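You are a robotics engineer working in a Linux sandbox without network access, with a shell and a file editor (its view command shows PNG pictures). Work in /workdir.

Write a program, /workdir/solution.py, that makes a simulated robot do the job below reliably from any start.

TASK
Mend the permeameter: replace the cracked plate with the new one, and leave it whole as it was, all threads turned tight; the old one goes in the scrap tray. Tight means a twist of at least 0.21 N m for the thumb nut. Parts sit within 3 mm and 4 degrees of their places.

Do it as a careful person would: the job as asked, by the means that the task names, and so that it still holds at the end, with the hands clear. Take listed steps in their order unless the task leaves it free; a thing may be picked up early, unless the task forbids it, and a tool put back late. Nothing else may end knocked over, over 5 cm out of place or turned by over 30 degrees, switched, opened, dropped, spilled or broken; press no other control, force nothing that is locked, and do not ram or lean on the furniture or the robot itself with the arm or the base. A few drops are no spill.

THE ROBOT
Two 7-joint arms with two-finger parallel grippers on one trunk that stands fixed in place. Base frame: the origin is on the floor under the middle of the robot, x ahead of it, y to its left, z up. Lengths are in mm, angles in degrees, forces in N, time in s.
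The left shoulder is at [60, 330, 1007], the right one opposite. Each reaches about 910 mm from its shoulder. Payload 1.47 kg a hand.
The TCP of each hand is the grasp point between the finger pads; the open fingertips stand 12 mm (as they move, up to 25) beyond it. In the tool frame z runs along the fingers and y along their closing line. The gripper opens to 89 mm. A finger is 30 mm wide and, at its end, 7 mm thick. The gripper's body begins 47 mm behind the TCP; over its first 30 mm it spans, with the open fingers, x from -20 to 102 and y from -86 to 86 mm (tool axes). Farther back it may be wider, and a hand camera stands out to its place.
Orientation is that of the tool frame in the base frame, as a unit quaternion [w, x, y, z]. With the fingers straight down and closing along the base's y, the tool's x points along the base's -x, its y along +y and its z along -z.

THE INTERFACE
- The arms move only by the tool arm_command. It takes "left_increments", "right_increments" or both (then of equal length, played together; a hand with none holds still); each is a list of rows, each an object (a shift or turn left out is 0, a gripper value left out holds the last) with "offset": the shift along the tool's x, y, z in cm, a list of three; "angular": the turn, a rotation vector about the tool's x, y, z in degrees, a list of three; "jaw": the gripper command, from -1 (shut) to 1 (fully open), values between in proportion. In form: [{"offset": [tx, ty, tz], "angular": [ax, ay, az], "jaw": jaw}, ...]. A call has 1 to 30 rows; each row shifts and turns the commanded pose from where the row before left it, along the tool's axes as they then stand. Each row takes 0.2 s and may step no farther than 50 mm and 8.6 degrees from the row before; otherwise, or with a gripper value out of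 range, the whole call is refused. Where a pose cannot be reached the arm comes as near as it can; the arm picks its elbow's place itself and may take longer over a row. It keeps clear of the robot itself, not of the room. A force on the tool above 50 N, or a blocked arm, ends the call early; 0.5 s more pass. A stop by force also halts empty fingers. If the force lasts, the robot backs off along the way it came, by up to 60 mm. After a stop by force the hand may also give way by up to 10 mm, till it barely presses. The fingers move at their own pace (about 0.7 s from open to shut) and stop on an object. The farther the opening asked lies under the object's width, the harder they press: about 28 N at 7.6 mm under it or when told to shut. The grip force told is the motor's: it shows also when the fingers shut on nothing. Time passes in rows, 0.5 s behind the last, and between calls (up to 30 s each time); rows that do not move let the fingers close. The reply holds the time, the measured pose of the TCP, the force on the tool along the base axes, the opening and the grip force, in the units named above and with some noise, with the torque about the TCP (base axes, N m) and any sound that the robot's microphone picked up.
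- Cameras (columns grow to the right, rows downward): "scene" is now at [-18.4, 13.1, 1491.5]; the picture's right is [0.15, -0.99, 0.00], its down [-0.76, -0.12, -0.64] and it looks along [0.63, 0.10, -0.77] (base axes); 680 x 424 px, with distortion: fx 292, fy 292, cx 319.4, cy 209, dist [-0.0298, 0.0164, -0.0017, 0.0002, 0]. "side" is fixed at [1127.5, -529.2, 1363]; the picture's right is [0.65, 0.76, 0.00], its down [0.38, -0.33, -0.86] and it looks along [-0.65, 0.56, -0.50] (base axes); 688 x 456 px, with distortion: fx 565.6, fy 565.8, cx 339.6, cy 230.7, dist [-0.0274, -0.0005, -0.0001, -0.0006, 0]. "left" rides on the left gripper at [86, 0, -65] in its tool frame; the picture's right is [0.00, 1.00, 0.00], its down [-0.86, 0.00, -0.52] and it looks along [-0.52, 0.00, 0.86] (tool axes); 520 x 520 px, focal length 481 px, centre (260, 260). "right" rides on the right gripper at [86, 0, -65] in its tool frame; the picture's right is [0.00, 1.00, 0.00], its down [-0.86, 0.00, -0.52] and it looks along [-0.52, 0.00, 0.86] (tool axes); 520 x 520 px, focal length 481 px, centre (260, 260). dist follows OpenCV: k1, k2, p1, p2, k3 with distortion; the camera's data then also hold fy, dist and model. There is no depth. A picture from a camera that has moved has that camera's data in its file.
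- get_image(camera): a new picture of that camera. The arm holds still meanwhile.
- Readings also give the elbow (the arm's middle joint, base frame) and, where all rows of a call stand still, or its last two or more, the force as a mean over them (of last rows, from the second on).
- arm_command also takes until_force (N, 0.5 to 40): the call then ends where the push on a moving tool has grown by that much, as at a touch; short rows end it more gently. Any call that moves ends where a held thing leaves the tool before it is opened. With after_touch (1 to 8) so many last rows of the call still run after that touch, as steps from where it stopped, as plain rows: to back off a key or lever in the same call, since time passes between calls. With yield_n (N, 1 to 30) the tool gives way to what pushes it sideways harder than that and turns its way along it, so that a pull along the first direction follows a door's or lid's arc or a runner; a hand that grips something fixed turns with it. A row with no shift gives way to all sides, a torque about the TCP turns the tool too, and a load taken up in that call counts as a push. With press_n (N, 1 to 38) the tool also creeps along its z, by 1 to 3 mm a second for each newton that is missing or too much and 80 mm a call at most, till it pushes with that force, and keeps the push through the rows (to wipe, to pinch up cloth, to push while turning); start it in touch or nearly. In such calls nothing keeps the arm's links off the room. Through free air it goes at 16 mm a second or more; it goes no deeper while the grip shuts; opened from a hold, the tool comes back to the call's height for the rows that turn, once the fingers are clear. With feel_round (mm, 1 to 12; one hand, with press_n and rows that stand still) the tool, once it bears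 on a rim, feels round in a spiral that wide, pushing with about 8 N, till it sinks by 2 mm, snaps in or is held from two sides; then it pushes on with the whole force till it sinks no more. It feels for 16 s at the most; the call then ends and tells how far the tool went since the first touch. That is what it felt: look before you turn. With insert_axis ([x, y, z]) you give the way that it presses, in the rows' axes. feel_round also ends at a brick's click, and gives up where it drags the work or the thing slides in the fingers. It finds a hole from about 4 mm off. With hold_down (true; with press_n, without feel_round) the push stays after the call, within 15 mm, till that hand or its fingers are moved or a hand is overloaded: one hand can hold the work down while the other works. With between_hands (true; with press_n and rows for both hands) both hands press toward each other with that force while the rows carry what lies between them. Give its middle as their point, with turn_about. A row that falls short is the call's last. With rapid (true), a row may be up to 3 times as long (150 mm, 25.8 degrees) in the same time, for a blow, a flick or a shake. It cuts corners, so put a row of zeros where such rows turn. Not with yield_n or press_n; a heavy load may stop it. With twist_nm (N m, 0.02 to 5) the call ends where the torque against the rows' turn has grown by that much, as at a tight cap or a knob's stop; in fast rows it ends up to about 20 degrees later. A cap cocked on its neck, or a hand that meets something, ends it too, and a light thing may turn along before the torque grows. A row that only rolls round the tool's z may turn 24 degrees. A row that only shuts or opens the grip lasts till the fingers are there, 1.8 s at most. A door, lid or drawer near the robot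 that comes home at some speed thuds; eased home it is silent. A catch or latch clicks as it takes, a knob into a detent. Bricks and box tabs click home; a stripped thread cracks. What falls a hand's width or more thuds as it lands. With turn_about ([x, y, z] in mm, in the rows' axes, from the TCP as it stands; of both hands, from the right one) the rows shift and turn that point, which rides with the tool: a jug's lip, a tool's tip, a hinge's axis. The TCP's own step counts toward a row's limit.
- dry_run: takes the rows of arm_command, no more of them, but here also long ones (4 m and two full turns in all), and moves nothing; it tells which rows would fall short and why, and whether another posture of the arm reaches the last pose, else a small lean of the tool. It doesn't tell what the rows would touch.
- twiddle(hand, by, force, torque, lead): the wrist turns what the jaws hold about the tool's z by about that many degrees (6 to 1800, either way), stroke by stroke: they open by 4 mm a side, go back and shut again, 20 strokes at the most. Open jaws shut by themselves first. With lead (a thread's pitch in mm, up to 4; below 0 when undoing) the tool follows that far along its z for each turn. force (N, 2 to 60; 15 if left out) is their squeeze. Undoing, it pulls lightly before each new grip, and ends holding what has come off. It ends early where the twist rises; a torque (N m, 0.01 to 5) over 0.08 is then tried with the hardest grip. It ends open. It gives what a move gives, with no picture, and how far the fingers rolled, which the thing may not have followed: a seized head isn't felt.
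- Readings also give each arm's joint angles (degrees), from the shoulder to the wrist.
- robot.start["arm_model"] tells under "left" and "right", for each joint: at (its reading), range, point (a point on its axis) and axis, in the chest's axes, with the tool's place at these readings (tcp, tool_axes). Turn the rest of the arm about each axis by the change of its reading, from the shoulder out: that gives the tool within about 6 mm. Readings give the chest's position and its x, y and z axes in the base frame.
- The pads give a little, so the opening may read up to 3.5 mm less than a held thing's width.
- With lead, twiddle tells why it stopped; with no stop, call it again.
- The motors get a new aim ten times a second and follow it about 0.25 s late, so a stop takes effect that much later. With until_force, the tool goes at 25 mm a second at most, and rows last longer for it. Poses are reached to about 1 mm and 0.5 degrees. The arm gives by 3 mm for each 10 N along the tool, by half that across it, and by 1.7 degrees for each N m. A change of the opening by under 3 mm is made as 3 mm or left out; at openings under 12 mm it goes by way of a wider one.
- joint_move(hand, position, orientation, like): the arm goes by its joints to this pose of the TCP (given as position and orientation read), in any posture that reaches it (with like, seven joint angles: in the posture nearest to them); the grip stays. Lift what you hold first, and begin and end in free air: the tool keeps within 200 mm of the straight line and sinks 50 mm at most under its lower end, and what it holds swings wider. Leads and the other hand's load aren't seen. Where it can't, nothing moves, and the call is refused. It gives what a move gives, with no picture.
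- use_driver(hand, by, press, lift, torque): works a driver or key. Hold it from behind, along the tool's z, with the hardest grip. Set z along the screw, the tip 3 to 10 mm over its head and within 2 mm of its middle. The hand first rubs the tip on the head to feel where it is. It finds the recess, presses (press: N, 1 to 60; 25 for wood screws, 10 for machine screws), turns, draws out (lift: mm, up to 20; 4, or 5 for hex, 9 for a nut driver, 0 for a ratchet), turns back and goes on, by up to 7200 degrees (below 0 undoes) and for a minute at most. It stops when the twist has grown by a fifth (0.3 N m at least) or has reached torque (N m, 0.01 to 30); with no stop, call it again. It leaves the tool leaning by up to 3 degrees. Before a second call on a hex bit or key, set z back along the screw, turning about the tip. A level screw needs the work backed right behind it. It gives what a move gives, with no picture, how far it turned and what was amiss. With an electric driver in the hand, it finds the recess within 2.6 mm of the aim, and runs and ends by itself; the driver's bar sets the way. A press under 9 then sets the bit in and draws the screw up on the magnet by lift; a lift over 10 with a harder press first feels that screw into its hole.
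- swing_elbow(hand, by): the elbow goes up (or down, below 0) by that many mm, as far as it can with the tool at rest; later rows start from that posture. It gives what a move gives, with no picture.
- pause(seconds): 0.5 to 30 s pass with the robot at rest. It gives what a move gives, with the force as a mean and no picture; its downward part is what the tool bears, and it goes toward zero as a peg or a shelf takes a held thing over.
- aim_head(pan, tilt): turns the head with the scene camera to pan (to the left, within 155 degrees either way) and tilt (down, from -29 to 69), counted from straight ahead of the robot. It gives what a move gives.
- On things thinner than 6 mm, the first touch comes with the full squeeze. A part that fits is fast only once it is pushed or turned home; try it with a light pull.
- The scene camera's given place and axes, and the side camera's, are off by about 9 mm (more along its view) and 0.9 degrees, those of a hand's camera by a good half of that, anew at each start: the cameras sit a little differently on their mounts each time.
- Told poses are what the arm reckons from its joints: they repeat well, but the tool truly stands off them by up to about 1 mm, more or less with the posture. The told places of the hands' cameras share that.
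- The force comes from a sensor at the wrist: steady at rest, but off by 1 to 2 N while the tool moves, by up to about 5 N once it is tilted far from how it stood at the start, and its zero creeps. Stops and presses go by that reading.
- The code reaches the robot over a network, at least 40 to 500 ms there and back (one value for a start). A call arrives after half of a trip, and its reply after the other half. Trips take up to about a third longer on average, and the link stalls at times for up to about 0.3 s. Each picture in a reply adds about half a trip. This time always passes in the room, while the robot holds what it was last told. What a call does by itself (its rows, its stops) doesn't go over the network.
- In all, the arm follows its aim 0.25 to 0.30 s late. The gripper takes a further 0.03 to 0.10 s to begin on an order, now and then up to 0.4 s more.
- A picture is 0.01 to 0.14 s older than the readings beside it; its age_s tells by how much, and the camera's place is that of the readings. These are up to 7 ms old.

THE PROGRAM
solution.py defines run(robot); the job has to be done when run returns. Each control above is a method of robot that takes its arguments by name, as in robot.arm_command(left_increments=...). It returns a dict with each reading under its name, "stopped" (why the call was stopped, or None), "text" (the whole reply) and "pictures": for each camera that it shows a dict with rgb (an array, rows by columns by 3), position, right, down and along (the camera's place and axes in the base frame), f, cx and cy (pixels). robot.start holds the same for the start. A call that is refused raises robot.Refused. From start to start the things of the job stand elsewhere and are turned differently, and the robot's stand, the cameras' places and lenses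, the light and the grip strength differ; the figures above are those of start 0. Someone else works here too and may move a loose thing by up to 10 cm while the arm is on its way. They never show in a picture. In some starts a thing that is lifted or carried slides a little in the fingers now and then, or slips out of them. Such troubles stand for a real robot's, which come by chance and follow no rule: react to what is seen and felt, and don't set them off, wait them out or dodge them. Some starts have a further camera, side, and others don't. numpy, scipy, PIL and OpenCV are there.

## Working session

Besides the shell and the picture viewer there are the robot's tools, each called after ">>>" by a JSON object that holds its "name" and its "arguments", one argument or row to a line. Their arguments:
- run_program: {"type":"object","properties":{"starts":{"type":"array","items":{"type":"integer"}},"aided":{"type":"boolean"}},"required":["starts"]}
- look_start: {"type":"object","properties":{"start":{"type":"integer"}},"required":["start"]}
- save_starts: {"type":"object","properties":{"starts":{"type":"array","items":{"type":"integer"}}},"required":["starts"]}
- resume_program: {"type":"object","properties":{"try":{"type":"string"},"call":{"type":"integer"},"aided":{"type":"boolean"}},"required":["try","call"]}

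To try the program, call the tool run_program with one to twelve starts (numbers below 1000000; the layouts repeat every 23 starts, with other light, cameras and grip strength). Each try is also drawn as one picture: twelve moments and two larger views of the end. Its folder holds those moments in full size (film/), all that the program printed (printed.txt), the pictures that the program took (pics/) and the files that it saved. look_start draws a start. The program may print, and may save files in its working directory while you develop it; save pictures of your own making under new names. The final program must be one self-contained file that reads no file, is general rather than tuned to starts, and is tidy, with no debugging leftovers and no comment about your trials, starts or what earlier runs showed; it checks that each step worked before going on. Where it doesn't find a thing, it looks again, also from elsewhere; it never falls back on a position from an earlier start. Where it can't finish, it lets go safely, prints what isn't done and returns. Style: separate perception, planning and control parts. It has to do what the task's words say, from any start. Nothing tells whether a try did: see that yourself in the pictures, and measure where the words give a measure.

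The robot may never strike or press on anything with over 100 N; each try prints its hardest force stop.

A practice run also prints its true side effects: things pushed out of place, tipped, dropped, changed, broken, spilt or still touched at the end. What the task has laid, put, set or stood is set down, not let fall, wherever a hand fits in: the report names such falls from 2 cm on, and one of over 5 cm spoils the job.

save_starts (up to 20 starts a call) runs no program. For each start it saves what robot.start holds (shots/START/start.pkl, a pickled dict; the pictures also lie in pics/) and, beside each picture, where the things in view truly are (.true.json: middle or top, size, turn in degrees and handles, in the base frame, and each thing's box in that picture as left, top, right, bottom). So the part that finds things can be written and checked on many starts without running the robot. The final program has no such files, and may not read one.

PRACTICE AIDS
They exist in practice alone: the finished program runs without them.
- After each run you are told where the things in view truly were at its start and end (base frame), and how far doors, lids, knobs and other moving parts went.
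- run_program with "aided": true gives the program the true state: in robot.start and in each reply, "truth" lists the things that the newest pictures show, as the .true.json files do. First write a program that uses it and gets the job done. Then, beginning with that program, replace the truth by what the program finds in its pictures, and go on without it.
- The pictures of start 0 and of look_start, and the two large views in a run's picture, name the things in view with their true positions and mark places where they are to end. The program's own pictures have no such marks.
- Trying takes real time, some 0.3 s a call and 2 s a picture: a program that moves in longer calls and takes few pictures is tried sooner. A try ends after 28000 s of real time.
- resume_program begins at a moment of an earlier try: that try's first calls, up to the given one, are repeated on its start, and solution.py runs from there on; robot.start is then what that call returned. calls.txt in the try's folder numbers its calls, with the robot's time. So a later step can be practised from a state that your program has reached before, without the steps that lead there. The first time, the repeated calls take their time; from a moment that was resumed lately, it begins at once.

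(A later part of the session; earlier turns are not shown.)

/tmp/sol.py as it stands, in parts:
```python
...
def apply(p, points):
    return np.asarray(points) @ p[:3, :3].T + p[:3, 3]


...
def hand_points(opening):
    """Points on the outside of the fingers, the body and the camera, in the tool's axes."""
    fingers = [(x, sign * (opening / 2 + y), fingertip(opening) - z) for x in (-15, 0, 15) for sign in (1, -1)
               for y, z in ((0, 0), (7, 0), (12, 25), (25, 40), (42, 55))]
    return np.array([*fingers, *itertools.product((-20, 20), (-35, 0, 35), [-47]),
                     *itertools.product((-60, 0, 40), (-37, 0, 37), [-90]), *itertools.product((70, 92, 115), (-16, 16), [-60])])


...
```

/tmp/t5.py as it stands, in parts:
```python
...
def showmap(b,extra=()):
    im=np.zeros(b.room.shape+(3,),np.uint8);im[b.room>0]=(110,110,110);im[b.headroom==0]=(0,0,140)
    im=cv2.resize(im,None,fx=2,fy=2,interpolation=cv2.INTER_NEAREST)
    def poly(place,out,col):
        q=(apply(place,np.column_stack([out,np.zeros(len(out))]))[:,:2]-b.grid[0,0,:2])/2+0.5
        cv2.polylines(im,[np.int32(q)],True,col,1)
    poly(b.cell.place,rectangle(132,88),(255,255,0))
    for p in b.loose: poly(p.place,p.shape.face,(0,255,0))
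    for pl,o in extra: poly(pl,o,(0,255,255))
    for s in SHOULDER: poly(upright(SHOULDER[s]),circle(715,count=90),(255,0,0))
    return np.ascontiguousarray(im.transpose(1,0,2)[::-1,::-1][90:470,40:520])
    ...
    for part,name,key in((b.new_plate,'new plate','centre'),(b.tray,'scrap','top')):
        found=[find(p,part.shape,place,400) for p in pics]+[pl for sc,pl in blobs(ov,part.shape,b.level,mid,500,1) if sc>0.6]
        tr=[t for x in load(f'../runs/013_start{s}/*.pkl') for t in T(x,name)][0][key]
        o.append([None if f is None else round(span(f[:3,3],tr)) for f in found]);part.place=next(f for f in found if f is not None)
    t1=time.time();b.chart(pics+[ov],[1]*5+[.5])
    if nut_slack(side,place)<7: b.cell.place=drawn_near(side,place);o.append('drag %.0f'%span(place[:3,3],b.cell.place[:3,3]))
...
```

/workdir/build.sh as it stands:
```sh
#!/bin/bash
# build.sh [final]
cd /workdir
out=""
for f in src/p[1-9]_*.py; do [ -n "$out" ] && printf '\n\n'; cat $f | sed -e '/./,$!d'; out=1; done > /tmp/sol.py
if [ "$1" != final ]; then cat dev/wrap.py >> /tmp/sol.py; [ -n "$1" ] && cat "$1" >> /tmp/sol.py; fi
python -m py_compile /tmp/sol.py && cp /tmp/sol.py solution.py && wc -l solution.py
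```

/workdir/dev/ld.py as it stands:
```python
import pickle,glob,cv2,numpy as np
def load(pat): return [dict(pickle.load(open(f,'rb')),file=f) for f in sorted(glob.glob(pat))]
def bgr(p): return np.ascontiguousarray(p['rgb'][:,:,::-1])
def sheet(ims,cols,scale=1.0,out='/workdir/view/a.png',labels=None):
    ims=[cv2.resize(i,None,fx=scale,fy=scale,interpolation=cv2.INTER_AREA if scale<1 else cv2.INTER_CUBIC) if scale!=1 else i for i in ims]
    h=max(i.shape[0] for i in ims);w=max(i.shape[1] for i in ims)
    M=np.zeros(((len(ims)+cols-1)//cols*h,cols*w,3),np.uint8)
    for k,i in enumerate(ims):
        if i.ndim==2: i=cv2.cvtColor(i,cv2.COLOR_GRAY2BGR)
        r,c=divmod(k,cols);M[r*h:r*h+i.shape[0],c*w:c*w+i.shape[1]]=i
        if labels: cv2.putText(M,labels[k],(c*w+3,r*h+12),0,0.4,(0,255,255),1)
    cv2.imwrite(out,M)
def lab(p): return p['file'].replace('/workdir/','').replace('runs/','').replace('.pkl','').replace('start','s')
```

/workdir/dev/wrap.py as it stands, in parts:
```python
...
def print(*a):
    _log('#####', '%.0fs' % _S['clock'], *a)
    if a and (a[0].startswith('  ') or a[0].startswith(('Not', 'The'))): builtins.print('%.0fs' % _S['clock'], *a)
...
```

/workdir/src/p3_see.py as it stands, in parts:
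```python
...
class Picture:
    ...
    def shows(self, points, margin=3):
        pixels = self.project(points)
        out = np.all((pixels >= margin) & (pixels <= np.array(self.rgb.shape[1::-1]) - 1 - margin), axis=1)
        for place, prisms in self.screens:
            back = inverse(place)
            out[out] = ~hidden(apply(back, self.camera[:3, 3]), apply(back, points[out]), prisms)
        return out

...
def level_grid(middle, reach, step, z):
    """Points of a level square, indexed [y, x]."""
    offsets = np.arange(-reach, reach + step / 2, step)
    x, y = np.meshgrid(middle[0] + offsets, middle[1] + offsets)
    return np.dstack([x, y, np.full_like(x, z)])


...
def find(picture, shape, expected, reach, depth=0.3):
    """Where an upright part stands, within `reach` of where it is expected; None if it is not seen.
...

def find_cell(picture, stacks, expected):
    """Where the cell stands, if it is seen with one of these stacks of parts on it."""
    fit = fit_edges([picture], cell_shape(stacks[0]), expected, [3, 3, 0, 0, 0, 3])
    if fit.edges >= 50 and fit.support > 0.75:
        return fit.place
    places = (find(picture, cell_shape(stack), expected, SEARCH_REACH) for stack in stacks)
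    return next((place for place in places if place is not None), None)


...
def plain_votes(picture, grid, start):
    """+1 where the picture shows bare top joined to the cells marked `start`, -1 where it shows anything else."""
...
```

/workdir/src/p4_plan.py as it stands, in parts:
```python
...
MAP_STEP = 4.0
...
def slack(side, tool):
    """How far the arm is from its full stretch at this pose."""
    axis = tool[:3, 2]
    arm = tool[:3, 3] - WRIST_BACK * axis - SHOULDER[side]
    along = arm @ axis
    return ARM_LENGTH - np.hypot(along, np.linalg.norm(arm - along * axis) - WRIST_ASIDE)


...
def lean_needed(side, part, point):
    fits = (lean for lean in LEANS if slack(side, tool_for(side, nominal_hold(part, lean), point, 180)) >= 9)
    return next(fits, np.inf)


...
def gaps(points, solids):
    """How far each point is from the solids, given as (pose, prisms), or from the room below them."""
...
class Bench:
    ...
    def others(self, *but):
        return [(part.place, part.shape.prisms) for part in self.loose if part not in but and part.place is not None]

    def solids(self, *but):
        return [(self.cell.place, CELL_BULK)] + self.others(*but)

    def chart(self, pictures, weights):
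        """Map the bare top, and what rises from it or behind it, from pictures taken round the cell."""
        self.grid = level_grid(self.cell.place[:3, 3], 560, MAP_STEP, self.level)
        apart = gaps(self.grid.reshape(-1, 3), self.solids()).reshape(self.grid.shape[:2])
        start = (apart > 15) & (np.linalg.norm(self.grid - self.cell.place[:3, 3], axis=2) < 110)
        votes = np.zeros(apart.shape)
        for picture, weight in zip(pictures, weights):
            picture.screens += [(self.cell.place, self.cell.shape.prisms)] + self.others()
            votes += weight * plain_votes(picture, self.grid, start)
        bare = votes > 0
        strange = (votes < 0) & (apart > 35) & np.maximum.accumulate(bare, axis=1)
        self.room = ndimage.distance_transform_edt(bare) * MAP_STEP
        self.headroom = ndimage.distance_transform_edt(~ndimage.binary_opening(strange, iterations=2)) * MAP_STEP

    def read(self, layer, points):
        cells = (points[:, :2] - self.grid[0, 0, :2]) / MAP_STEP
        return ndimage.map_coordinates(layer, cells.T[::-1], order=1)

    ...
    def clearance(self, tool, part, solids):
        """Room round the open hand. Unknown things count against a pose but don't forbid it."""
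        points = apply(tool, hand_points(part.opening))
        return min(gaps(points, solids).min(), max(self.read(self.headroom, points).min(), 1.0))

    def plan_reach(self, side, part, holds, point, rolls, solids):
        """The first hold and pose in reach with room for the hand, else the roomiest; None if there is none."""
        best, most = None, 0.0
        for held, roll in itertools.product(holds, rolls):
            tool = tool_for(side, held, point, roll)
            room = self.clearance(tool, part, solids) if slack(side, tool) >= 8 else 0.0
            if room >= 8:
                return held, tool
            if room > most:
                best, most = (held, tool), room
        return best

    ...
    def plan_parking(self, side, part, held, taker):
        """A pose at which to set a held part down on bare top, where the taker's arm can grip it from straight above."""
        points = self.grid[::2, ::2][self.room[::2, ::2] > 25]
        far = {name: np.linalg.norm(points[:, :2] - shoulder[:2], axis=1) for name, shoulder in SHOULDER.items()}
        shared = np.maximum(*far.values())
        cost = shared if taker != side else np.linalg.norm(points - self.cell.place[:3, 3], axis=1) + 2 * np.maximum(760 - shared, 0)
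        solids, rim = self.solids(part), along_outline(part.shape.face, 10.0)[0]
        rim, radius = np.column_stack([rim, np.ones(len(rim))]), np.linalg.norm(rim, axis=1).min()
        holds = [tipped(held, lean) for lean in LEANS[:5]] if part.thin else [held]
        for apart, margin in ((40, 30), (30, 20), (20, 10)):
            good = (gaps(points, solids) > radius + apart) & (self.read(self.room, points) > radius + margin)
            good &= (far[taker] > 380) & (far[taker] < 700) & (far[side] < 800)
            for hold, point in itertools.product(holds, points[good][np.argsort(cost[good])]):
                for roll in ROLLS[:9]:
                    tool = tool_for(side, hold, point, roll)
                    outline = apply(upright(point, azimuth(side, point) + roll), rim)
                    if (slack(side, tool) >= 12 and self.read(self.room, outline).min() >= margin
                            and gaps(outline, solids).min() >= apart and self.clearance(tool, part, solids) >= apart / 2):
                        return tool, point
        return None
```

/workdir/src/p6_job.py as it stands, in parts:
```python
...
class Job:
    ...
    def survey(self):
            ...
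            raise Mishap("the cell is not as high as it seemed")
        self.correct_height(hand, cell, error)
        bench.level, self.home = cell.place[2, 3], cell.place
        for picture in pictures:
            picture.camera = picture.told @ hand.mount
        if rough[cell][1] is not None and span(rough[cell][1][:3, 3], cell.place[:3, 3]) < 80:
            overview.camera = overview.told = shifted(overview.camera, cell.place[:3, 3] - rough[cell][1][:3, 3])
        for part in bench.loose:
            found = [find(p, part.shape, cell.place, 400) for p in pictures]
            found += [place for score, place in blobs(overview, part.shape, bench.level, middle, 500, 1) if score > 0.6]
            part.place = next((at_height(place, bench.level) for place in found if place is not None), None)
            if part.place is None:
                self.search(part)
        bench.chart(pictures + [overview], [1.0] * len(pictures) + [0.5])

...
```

View /workdir/view/a.png

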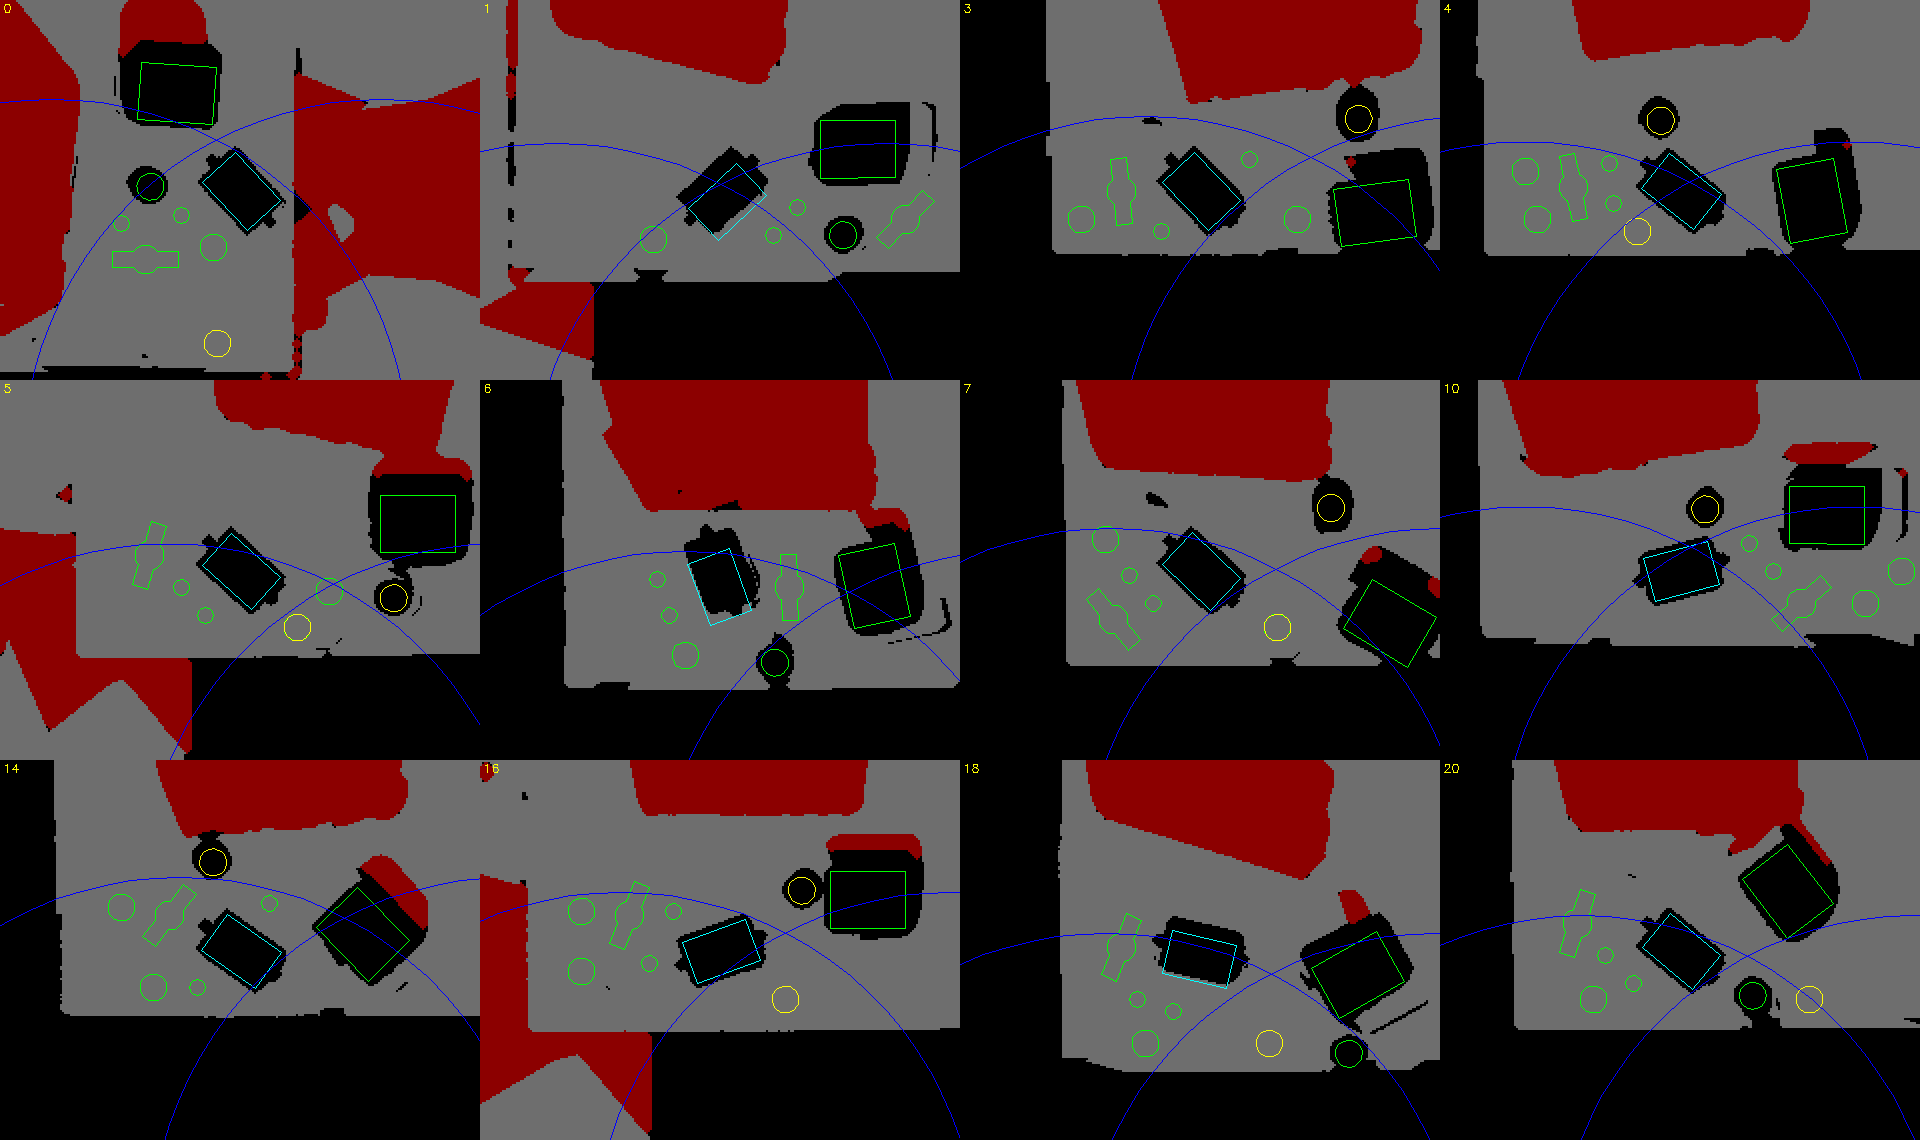

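```bash
cd /workdir/dev; cat > /tmp/v3.py <<'E'
exec(open('/workdir/dev/lib.py').read().replace("p[1-9]_","p[1-4]_"))
import json,pickle
seen=set()
for f in sorted(glob.glob('/workdir/shots/*/pics/*.true.json')):
    j=json.load(open(f)); j=j if isinstance(j,list) else j.get('things',j)
    for e in j:
        if 'leaflet' in e['name'] and str(e['centre']) not in seen: seen.add(str(e['centre']));print(f.split('/')[3],{k:v for k,v in e.items() if k!='box'})
for d in load('../runs/013_*/*.pkl'):
    for e in d['truth']:
        if 'leaflet' in e['name'] and str(e['centre']) not in seen: seen.add(str(e['centre']));print(lab(d),e)
ims=[]
for s in(14,3,7): ims+=[bgr(d) for d in load(f'../runs/013_start{s}/009*')]
for s in (14,37,3,26,7,30):
    st=pickle.load(open(f'/workdir/shots/{s}/start.pkl','rb'))
    if 'side' in st['pictures']: ims.append(bgr(st['pictures']['side']))
sheet(ims[:6],3,0.9)
E
python /tmp/v3.py
```

```text
0 {'name': 'cell leaflet', 'centre': [582.0, 397.0, 873.0], 'size': [420.0, 193.0, 265.0], 'yaw': -7.0, 'tilt': 0, 'foot_top_z': [740.0, 1005.0]}
../013_s1/002_calib {'name': 'cell leaflet', 'centre': [1043.0, 105.0, 873.0], 'size': [420.0, 193.0, 265.0], 'yaw': -105.0, 'tilt': 0, 'foot_top_z': [740.0, 1005.0]}
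../013_s10/002_calib {'name': 'cell leaflet', 'centre': [968.0, 107.0, 873.0], 'size': [420.0, 193.0, 265.0], 'yaw': -81.0, 'tilt': 0, 'foot_top_z': [740.0, 1005.0]}
../013_s14/002_calib {'name': 'cell leaflet', 'centre': [978.0, 119.0, 873.0], 'size': [420.0, 193.0, 265.0], 'yaw': -84.0, 'tilt': 0, 'foot_top_z': [740.0, 1005.0]}
../013_s16/002_calib {'name': 'cell leaflet', 'centre': [1039.0, 71.0, 873.0], 'size': [420.0, 193.0, 265.0], 'yaw': -89.0, 'tilt': 0, 'foot_top_z': [740.0, 1005.0]}
../013_s18/002_calib {'name': 'cell leaflet', 'centre': [1042.0, 107.0, 873.0], 'size': [420.0, 193.0, 265.0], 'yaw': -108.0, 'tilt': 0, 'foot_top_z': [740.0, 1005.0]}
../013_s20/002_calib {'name': 'cell leaflet', 'centre': [1051.0, 124.0, 873.0], 'size': [420.0, 193.0, 265.0], 'yaw': -89.0, 'tilt': 0, 'foot_top_z': [740.0, 1005.0]}
../013_s3/002_calib {'name': 'cell leaflet', 'centre': [932.0, 46.0, 873.0], 'size': [420.0, 193.0, 265.0], 'yaw': -81.0, 'tilt': 0, 'foot_top_z': [740.0, 1005.0]}
../013_s4/002_calib {'name': 'cell leaflet', 'centre': [1072.0, 5.0, 873.0], 'size': [420.0, 193.0, 265.0], 'yaw': -82.0, 'tilt': 0, 'foot_top_z': [740.0, 1005.0]}
../013_s5/002_calib {'name': 'cell leaflet', 'centre': [1081.0, -8.0, 873.0], 'size': [420.0, 193.0, 265.0], 'yaw': -103.0, 'tilt': 0, 'foot_top_z': [740.0, 1005.0]}
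../013_s6/002_calib {'name': 'cell leaflet', 'centre': [958.0, 192.0, 873.0], 'size': [420.0, 193.0, 265.0], 'yaw': -90.0, 'tilt': 0, 'foot_top_z': [740.0, 1005.0]}
../013_s7/002_calib {'name': 'cell leaflet', 'centre': [983.0, 124.0, 873.0], 'size': [420.0, 193.0, 265.0], 'yaw': -94.0, 'tilt': 0, 'foot_top_z': [740.0, 1005.0]}
```

View /workdir/view/a.png

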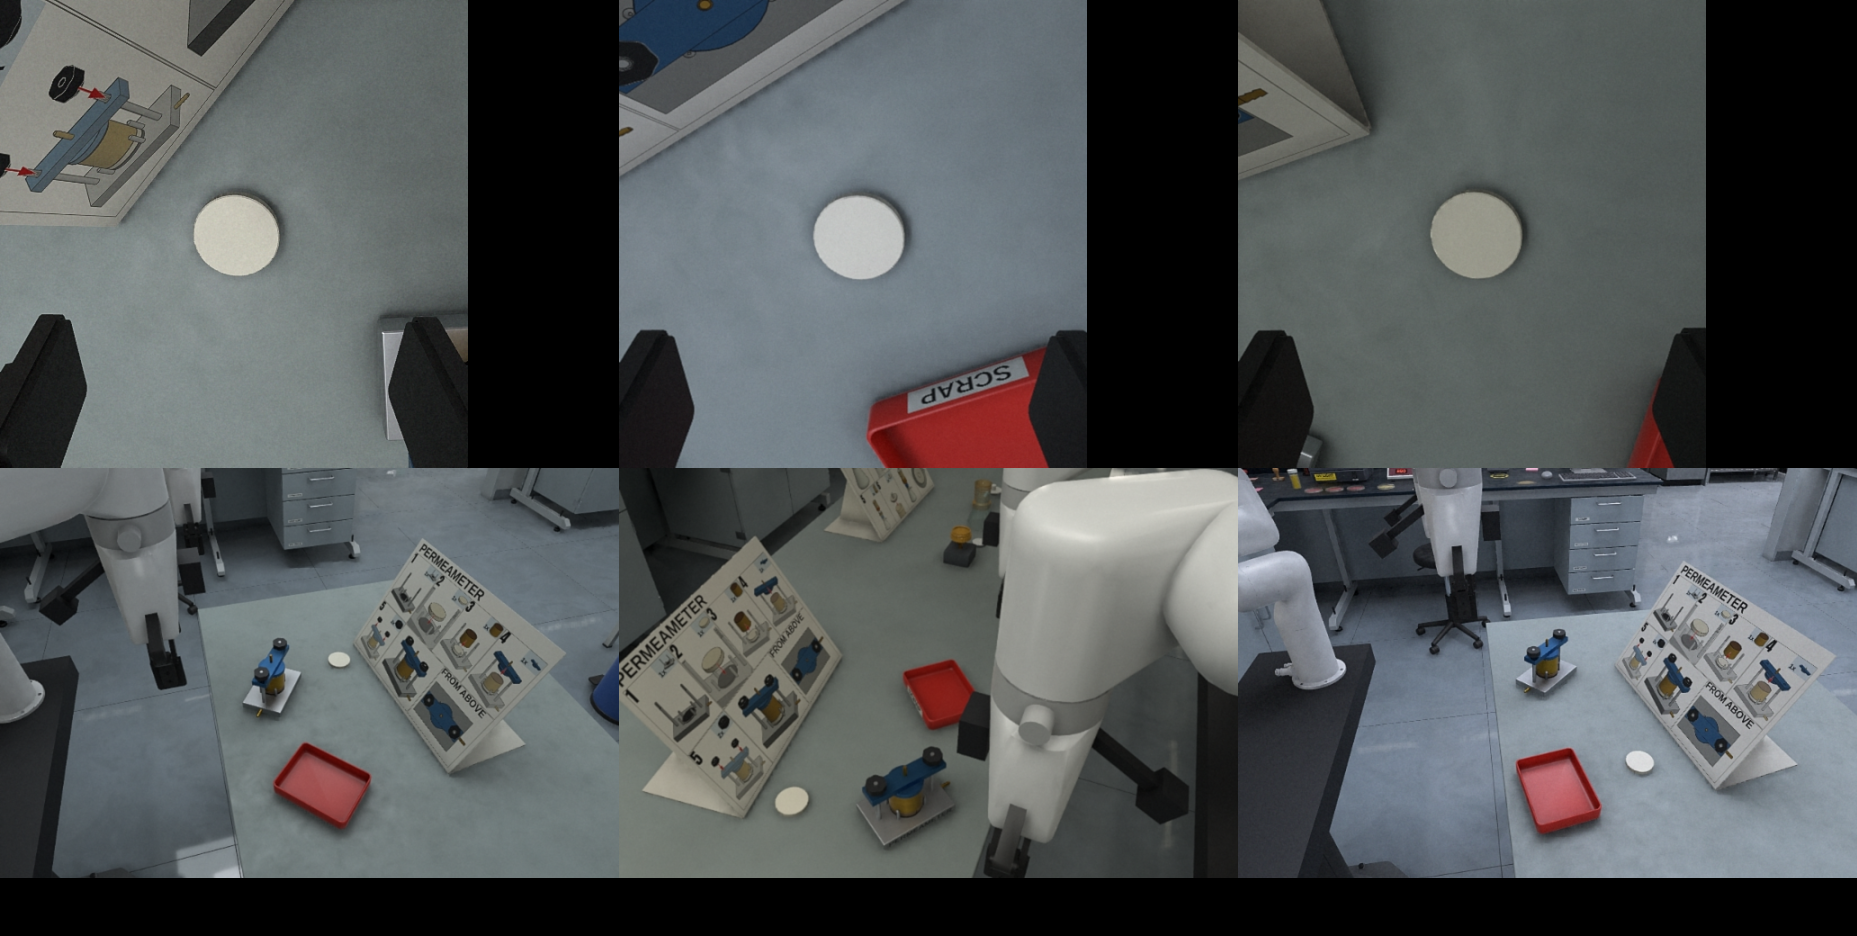

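```bash
cd /workdir; python - <<'E'
p=open('src/p4_plan.py').read()
a=p.index("    def chart(");b=p.index("    def read(")
p=p[:a]+'''    def chart(self, close_ups, overview):
        """Map the bare top, and whatever else stands on it, from pictures taken round the cell."""
        self.grid = level_grid(self.cell.place[:3, 3], 560, MAP_STEP, self.level)
        apart = gaps(self.grid.reshape(-1, 3), self.solids()).reshape(self.grid.shape[:2])
        start = (apart > 15) & (np.linalg.norm(self.grid - self.cell.place[:3, 3], axis=2) < 110)
        for picture in (*close_ups, overview):
            picture.screens += [(self.cell.place, self.cell.shape.prisms)] + self.others()
        near = sum(plain_votes(picture, self.grid, start) for picture in close_ups)
        votes = near + 0.5 * plain_votes(overview, self.grid, start)
        bare = (votes > 0) & ndimage.binary_dilation(near > 0, iterations=3)
        strange = ndimage.binary_opening((votes < 0) & (apart > 35) & np.maximum.accumulate(bare, axis=1), iterations=7)
        self.room = ndimage.distance_transform_edt(bare) * MAP_STEP
        self.headroom = (ndimage.distance_transform_edt(~strange) - ndimage.distance_transform_edt(strange)) * MAP_STEP

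'''+p[b:]
p=p.replace('''        """Room round the open hand. Unknown things count against a pose but don't forbid it."""
        points = apply(tool, hand_points(part.opening))
        return min(gaps(points, solids).min(), max(self.read(self.headroom, points).min(), 1.0))''','''        """Room round the open hand. Unknown things are taken to rise steeply; they count against a pose but don't forbid it."""
        points = apply(tool, hand_points(part.opening))
        unknown = np.min(self.read(self.headroom, points) + 0.5 * (points[:, 2] - self.level))
        return min(gaps(points, solids).min(), max(unknown, 1.0))''')
p=p.replace("if slack(side, tool) >= 8 else 0.0","if slack(side, tool) >= 6 else 0.0").replace("point, 180)) >= 9)","point, 180)) >= 7)")
p=p.replace("cost = shared if taker != side else np.linalg.norm(points - self.cell.place[:3, 3], axis=1) + 2 * np.maximum(760 - shared, 0)",
 "cost = np.linalg.norm(points - self.cell.place[:3, 3], axis=1) + 3 * np.maximum(760 - shared if taker == side else shared - 680, 0)")
open('src/p4_plan.py','w').write(p)
p=open('src/p6_job.py').read()
p=p.replace("bench.chart(pictures + [overview], [1.0] * len(pictures) + [0.5])","bench.chart(pictures, overview)")
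p=p.replace('''            found = [find(p, part.shape, cell.place, 400) for p in pictures]
''','''            found = [find_whole(picture, part.shape, cell.place, 400) for picture in pictures]
''')
open('src/p6_job.py','w').write(p)
p=open('src/p3_see.py').read()
p=p.replace('''def find_cell(''','''def find_whole(picture, shape, expected, reach):
    """As `find`, but only if most of the thing is in the picture."""
    place = find(picture, shape, expected, reach)
    rim = np.column_stack([shape.face, np.full(len(shape.face), shape.level)])
    return place if place is not None and picture.shows(apply(place, rim)).mean() > 0.7 else None


def find_cell(''')
open('src/p3_see.py','w').write(p)
E
cd dev; sed -i 's/b.chart(pics+\[ov\],\[1\]\*5+\[.5\])/b.chart(pics,ov)/; s/found=\[find(p/found=[find_whole(p/; s/b.headroom==0/b.headroom<0/' /tmp/t5.py; python /tmp/t5.py
```

```text
0 right [None, None, None, None, 2, 10] [None, None, None, None, None, 16] tray left 20 tool 26 plate 6 clr 13 2.7 1.0
1 right [None, 2, None, None, None, 11] [None, 5, None, None, None, 7] drag 24 tray right 0 tool 0 plate 0 clr 20 2.6 0.9
3 left [None, None, None, None, None, 17] [None, None, None, None, None, 9] tray left 0 tool 0 plate 0 clr 12 plate right 8 clr 30 2.5 1.0
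4 left [1, None, None, None, None] [None, None, None, None, None, 6] tray right 0 tool 0 plate 0 clr 11 plate left 24 clr 18 2.7 1.0
5 left [None, None, None, 4, None, 12] [None, None, None, None, None, 5] tray right 14 tool 14 plate 0 clr 19 plate right 0 clr 52 2.5 1.0
6 left [None, None, None, 0, None, 8] [None, None, None, None, None, 9] drag 32 tray right 0 tool 0 plate 0 clr 12 2.6 1.0
7 left [None, None, None, None, None, 21] [None, None, None, None, None, 10] tray right 0 tool 0 plate 0 clr 12 plate right 18 clr 33 2.5 1.0
10 right [1, 1, 2, None, 4] [None, 2, None, None, None, 10] tray right 0 tool 0 plate 0 clr 20 plate right 14 clr 16 2.6 1.0
14 left [None, None, None, None, 1, 15] [None, None, None, None, None, 4] tray left 0 tool 0 plate 0 clr 14 plate left 10 clr 9 2.5 1.0
16 left [None, None, None, None, 0, 8] [None, None, None, None, None, 5] tray right 2 tool 2 plate 0 clr 20 plate left 22 clr 12 2.5 1.0
18 left [None, None, None, 1, None, 23] [None, None, None, None, None, 16] drag 17 tray right 0 tool 0 plate 0 clr 14 2.4 0.9
20 left [None, None, None, None, None, 17] [None, None, None, None, None, 13] tray right 24 tool 30 plate 6 clr 12 2.5 1.0
```

View /workdir/view/a.png

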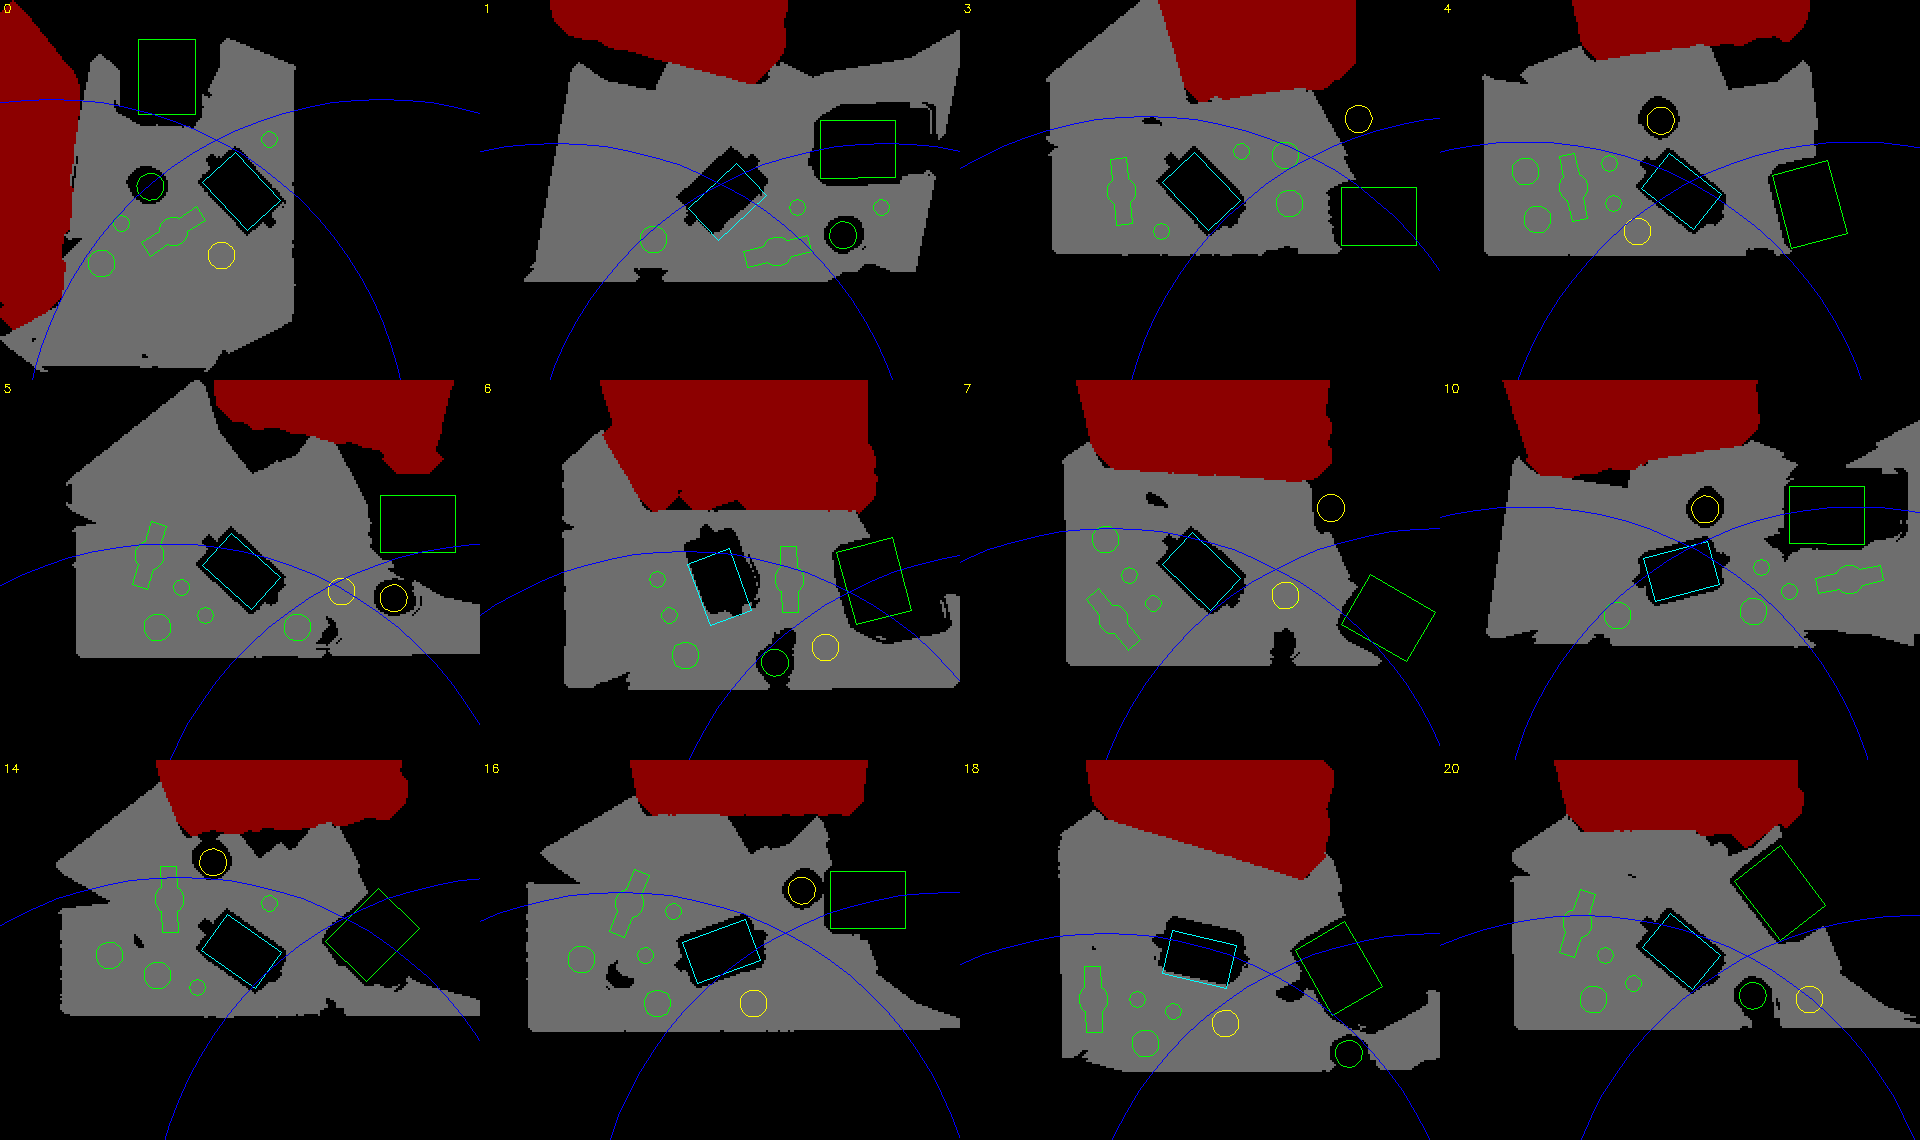

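```bash
cd /workdir; ./build.sh
```

```text
1507 solution.py
```

>>> {"name": "run_program", "arguments": {
  "starts": [2,4,6],
  "aided": true
}}

```text
start 2: the program ran to its end; ended at 736 s after 224 calls; force stops 0; side effects: none; picture: runs/014_start2/film.png
truly, at the start (base frame, mm): cell base middle [636.0, 80.0, 795.0], turned -91.0 degrees; new plate middle [547.0, -64.0, 744.0], turned -99.0 degrees; brass soil ring middle [636.0, 90.0, 791.0], turned -91.0 degrees; cell head middle [636.0, 90.0, 832.0], turned -91.0 degrees; thumb nut middle [637.0, 140.0, 841.0], turned -91.0 degrees; thumb nut middle [635.0, 40.0, 841.0], turned -91.0 degrees; cracked plate middle [636.0, 90.0, 766.0], turned -91.0 degrees; scrap top [760.0, -170.0, 744.0], turned -90.0 degrees
truly, at the end (base frame, mm): 
545s   the thumb nut slipped out of the fingers
637s   there was nothing to be felt below
656s   there was nothing to be felt below
674s   there was nothing to be felt below
693s   there was nothing to be felt below
711s   there was nothing to be felt below
730s   there was nothing to be felt below
736s Not done: put the cracked plate in the scrap tray; put on the new plate; put on the soil ring; put on the head; put on the thumb nut; put on the thumb nut; make sure that the thumb nut is tight; make sure that the thumb nut is tight; leave the cell where it stood
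calls 224 sim 735.9 real 681

start 4: the program ran to its end; ended at 704 s after 209 calls; force stops 0; side effects: none; picture: runs/014_start4/film.png
truly, at the start (base frame, mm): cell base middle [670.0, 10.0, 795.0], turned -129.0 degrees; new plate middle [818.0, 59.0, 744.0], turned -9.0 degrees; brass soil ring middle [676.0, 17.0, 791.0], turned -129.0 degrees; cell head middle [676.0, 17.0, 832.0], turned -129.0 degrees; thumb nut middle [707.0, 56.0, 841.0], turned -129.0 degrees; thumb nut middle [645.0, -22.0, 841.0], turned -129.0 degrees; cracked plate middle [676.0, 17.0, 766.0], turned -129.0 degrees; scrap top [656.0, -240.0, 744.0], turned 10.0 degrees; scrap tray middle [656.0, -240.0, 754.0], turned 10.0 degrees
truly, at the end (base frame, mm): cell base middle [670.0, 10.0, 795.0], turned -129.0 degrees; new plate middle [818.0, 59.0, 744.0], turned -9.0 degrees; brass soil ring middle [740.0, 289.0, 760.0], turned 177.0 degrees; cell head middle [611.0, 249.0, 761.0], turned -108.0 degrees; thumb nut middle [653.0, 152.0, 748.0], turned 164.0 degrees; thumb nut middle [692.0, 217.0, 748.0], turned -9.0 degrees; cracked plate middle [676.0, 17.0, 766.0], turned -129.0 degrees; scrap top [656.0, -240.0, 744.0], turned 10.0 degrees
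615s   there was nothing to be felt below
631s   there was nothing to be felt below
648s   there was nothing to be felt below
664s   there was nothing to be felt below
680s   there was nothing to be felt below
696s   there was nothing to be felt below
704s Not done: put the cracked plate in the scrap tray; put on the new plate; put on the soil ring; put on the head; put on the thumb nut; put on the thumb nut; make sure that the thumb nut is tight; make sure that the thumb nut is tight; leave the cell where it stood
calls 209 sim 704.0 real 677

start 6: the program ran to its end; ended at 722 s after 230 calls; force stops 0; side effects: none; picture: runs/014_start6/film.png
truly, at the start (base frame, mm): cell base middle [725.0, 253.0, 795.0], turned -160.0 degrees; new plate middle [552.0, 149.0, 744.0], turned -99.0 degrees; brass soil ring middle [735.0, 257.0, 791.0], turned -160.0 degrees; cell head middle [735.0, 257.0, 832.0], turned -160.0 degrees; thumb nut middle [781.0, 274.0, 841.0], turned -160.0 degrees; thumb nut middle [688.0, 239.0, 841.0], turned -160.0 degrees; cracked plate middle [735.0, 257.0, 766.0], turned -160.0 degrees; scrap top [706.0, -50.0, 744.0], turned -167.0 degrees
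truly, at the end (base frame, mm): cell base middle [696.0, 256.0, 795.0], turned -160.0 degrees; new plate middle [552.0, 149.0, 744.0], turned -99.0 degrees; brass soil ring middle [750.0, 400.0, 760.0], turned 146.0 degrees; cell head middle [582.0, 368.0, 761.0], turned -116.0 degrees; thumb nut middle [670.0, 368.0, 748.0], turned -156.0 degrees; thumb nut middle [703.0, 128.0, 748.0], turned 163.0 degrees; cracked plate middle [705.0, 259.0, 766.0], turned -160.0 degrees; scrap top [706.0, -50.0, 744.0], turned -167.0 degrees
635s   there was nothing to be felt below
651s   there was nothing to be felt below
667s   there was nothing to be felt below
683s   there was nothing to be felt below
699s   there was nothing to be felt below
716s   there was nothing to be felt below
722s Not done: put the cracked plate in the scrap tray; put on the new plate; put on the soil ring; put on the head; put on the thumb nut; put on the thumb nut; make sure that the thumb nut is tight; make sure that the thumb nut is tight; leave the cell where it stood
calls 230 sim 721.9 real 726
```

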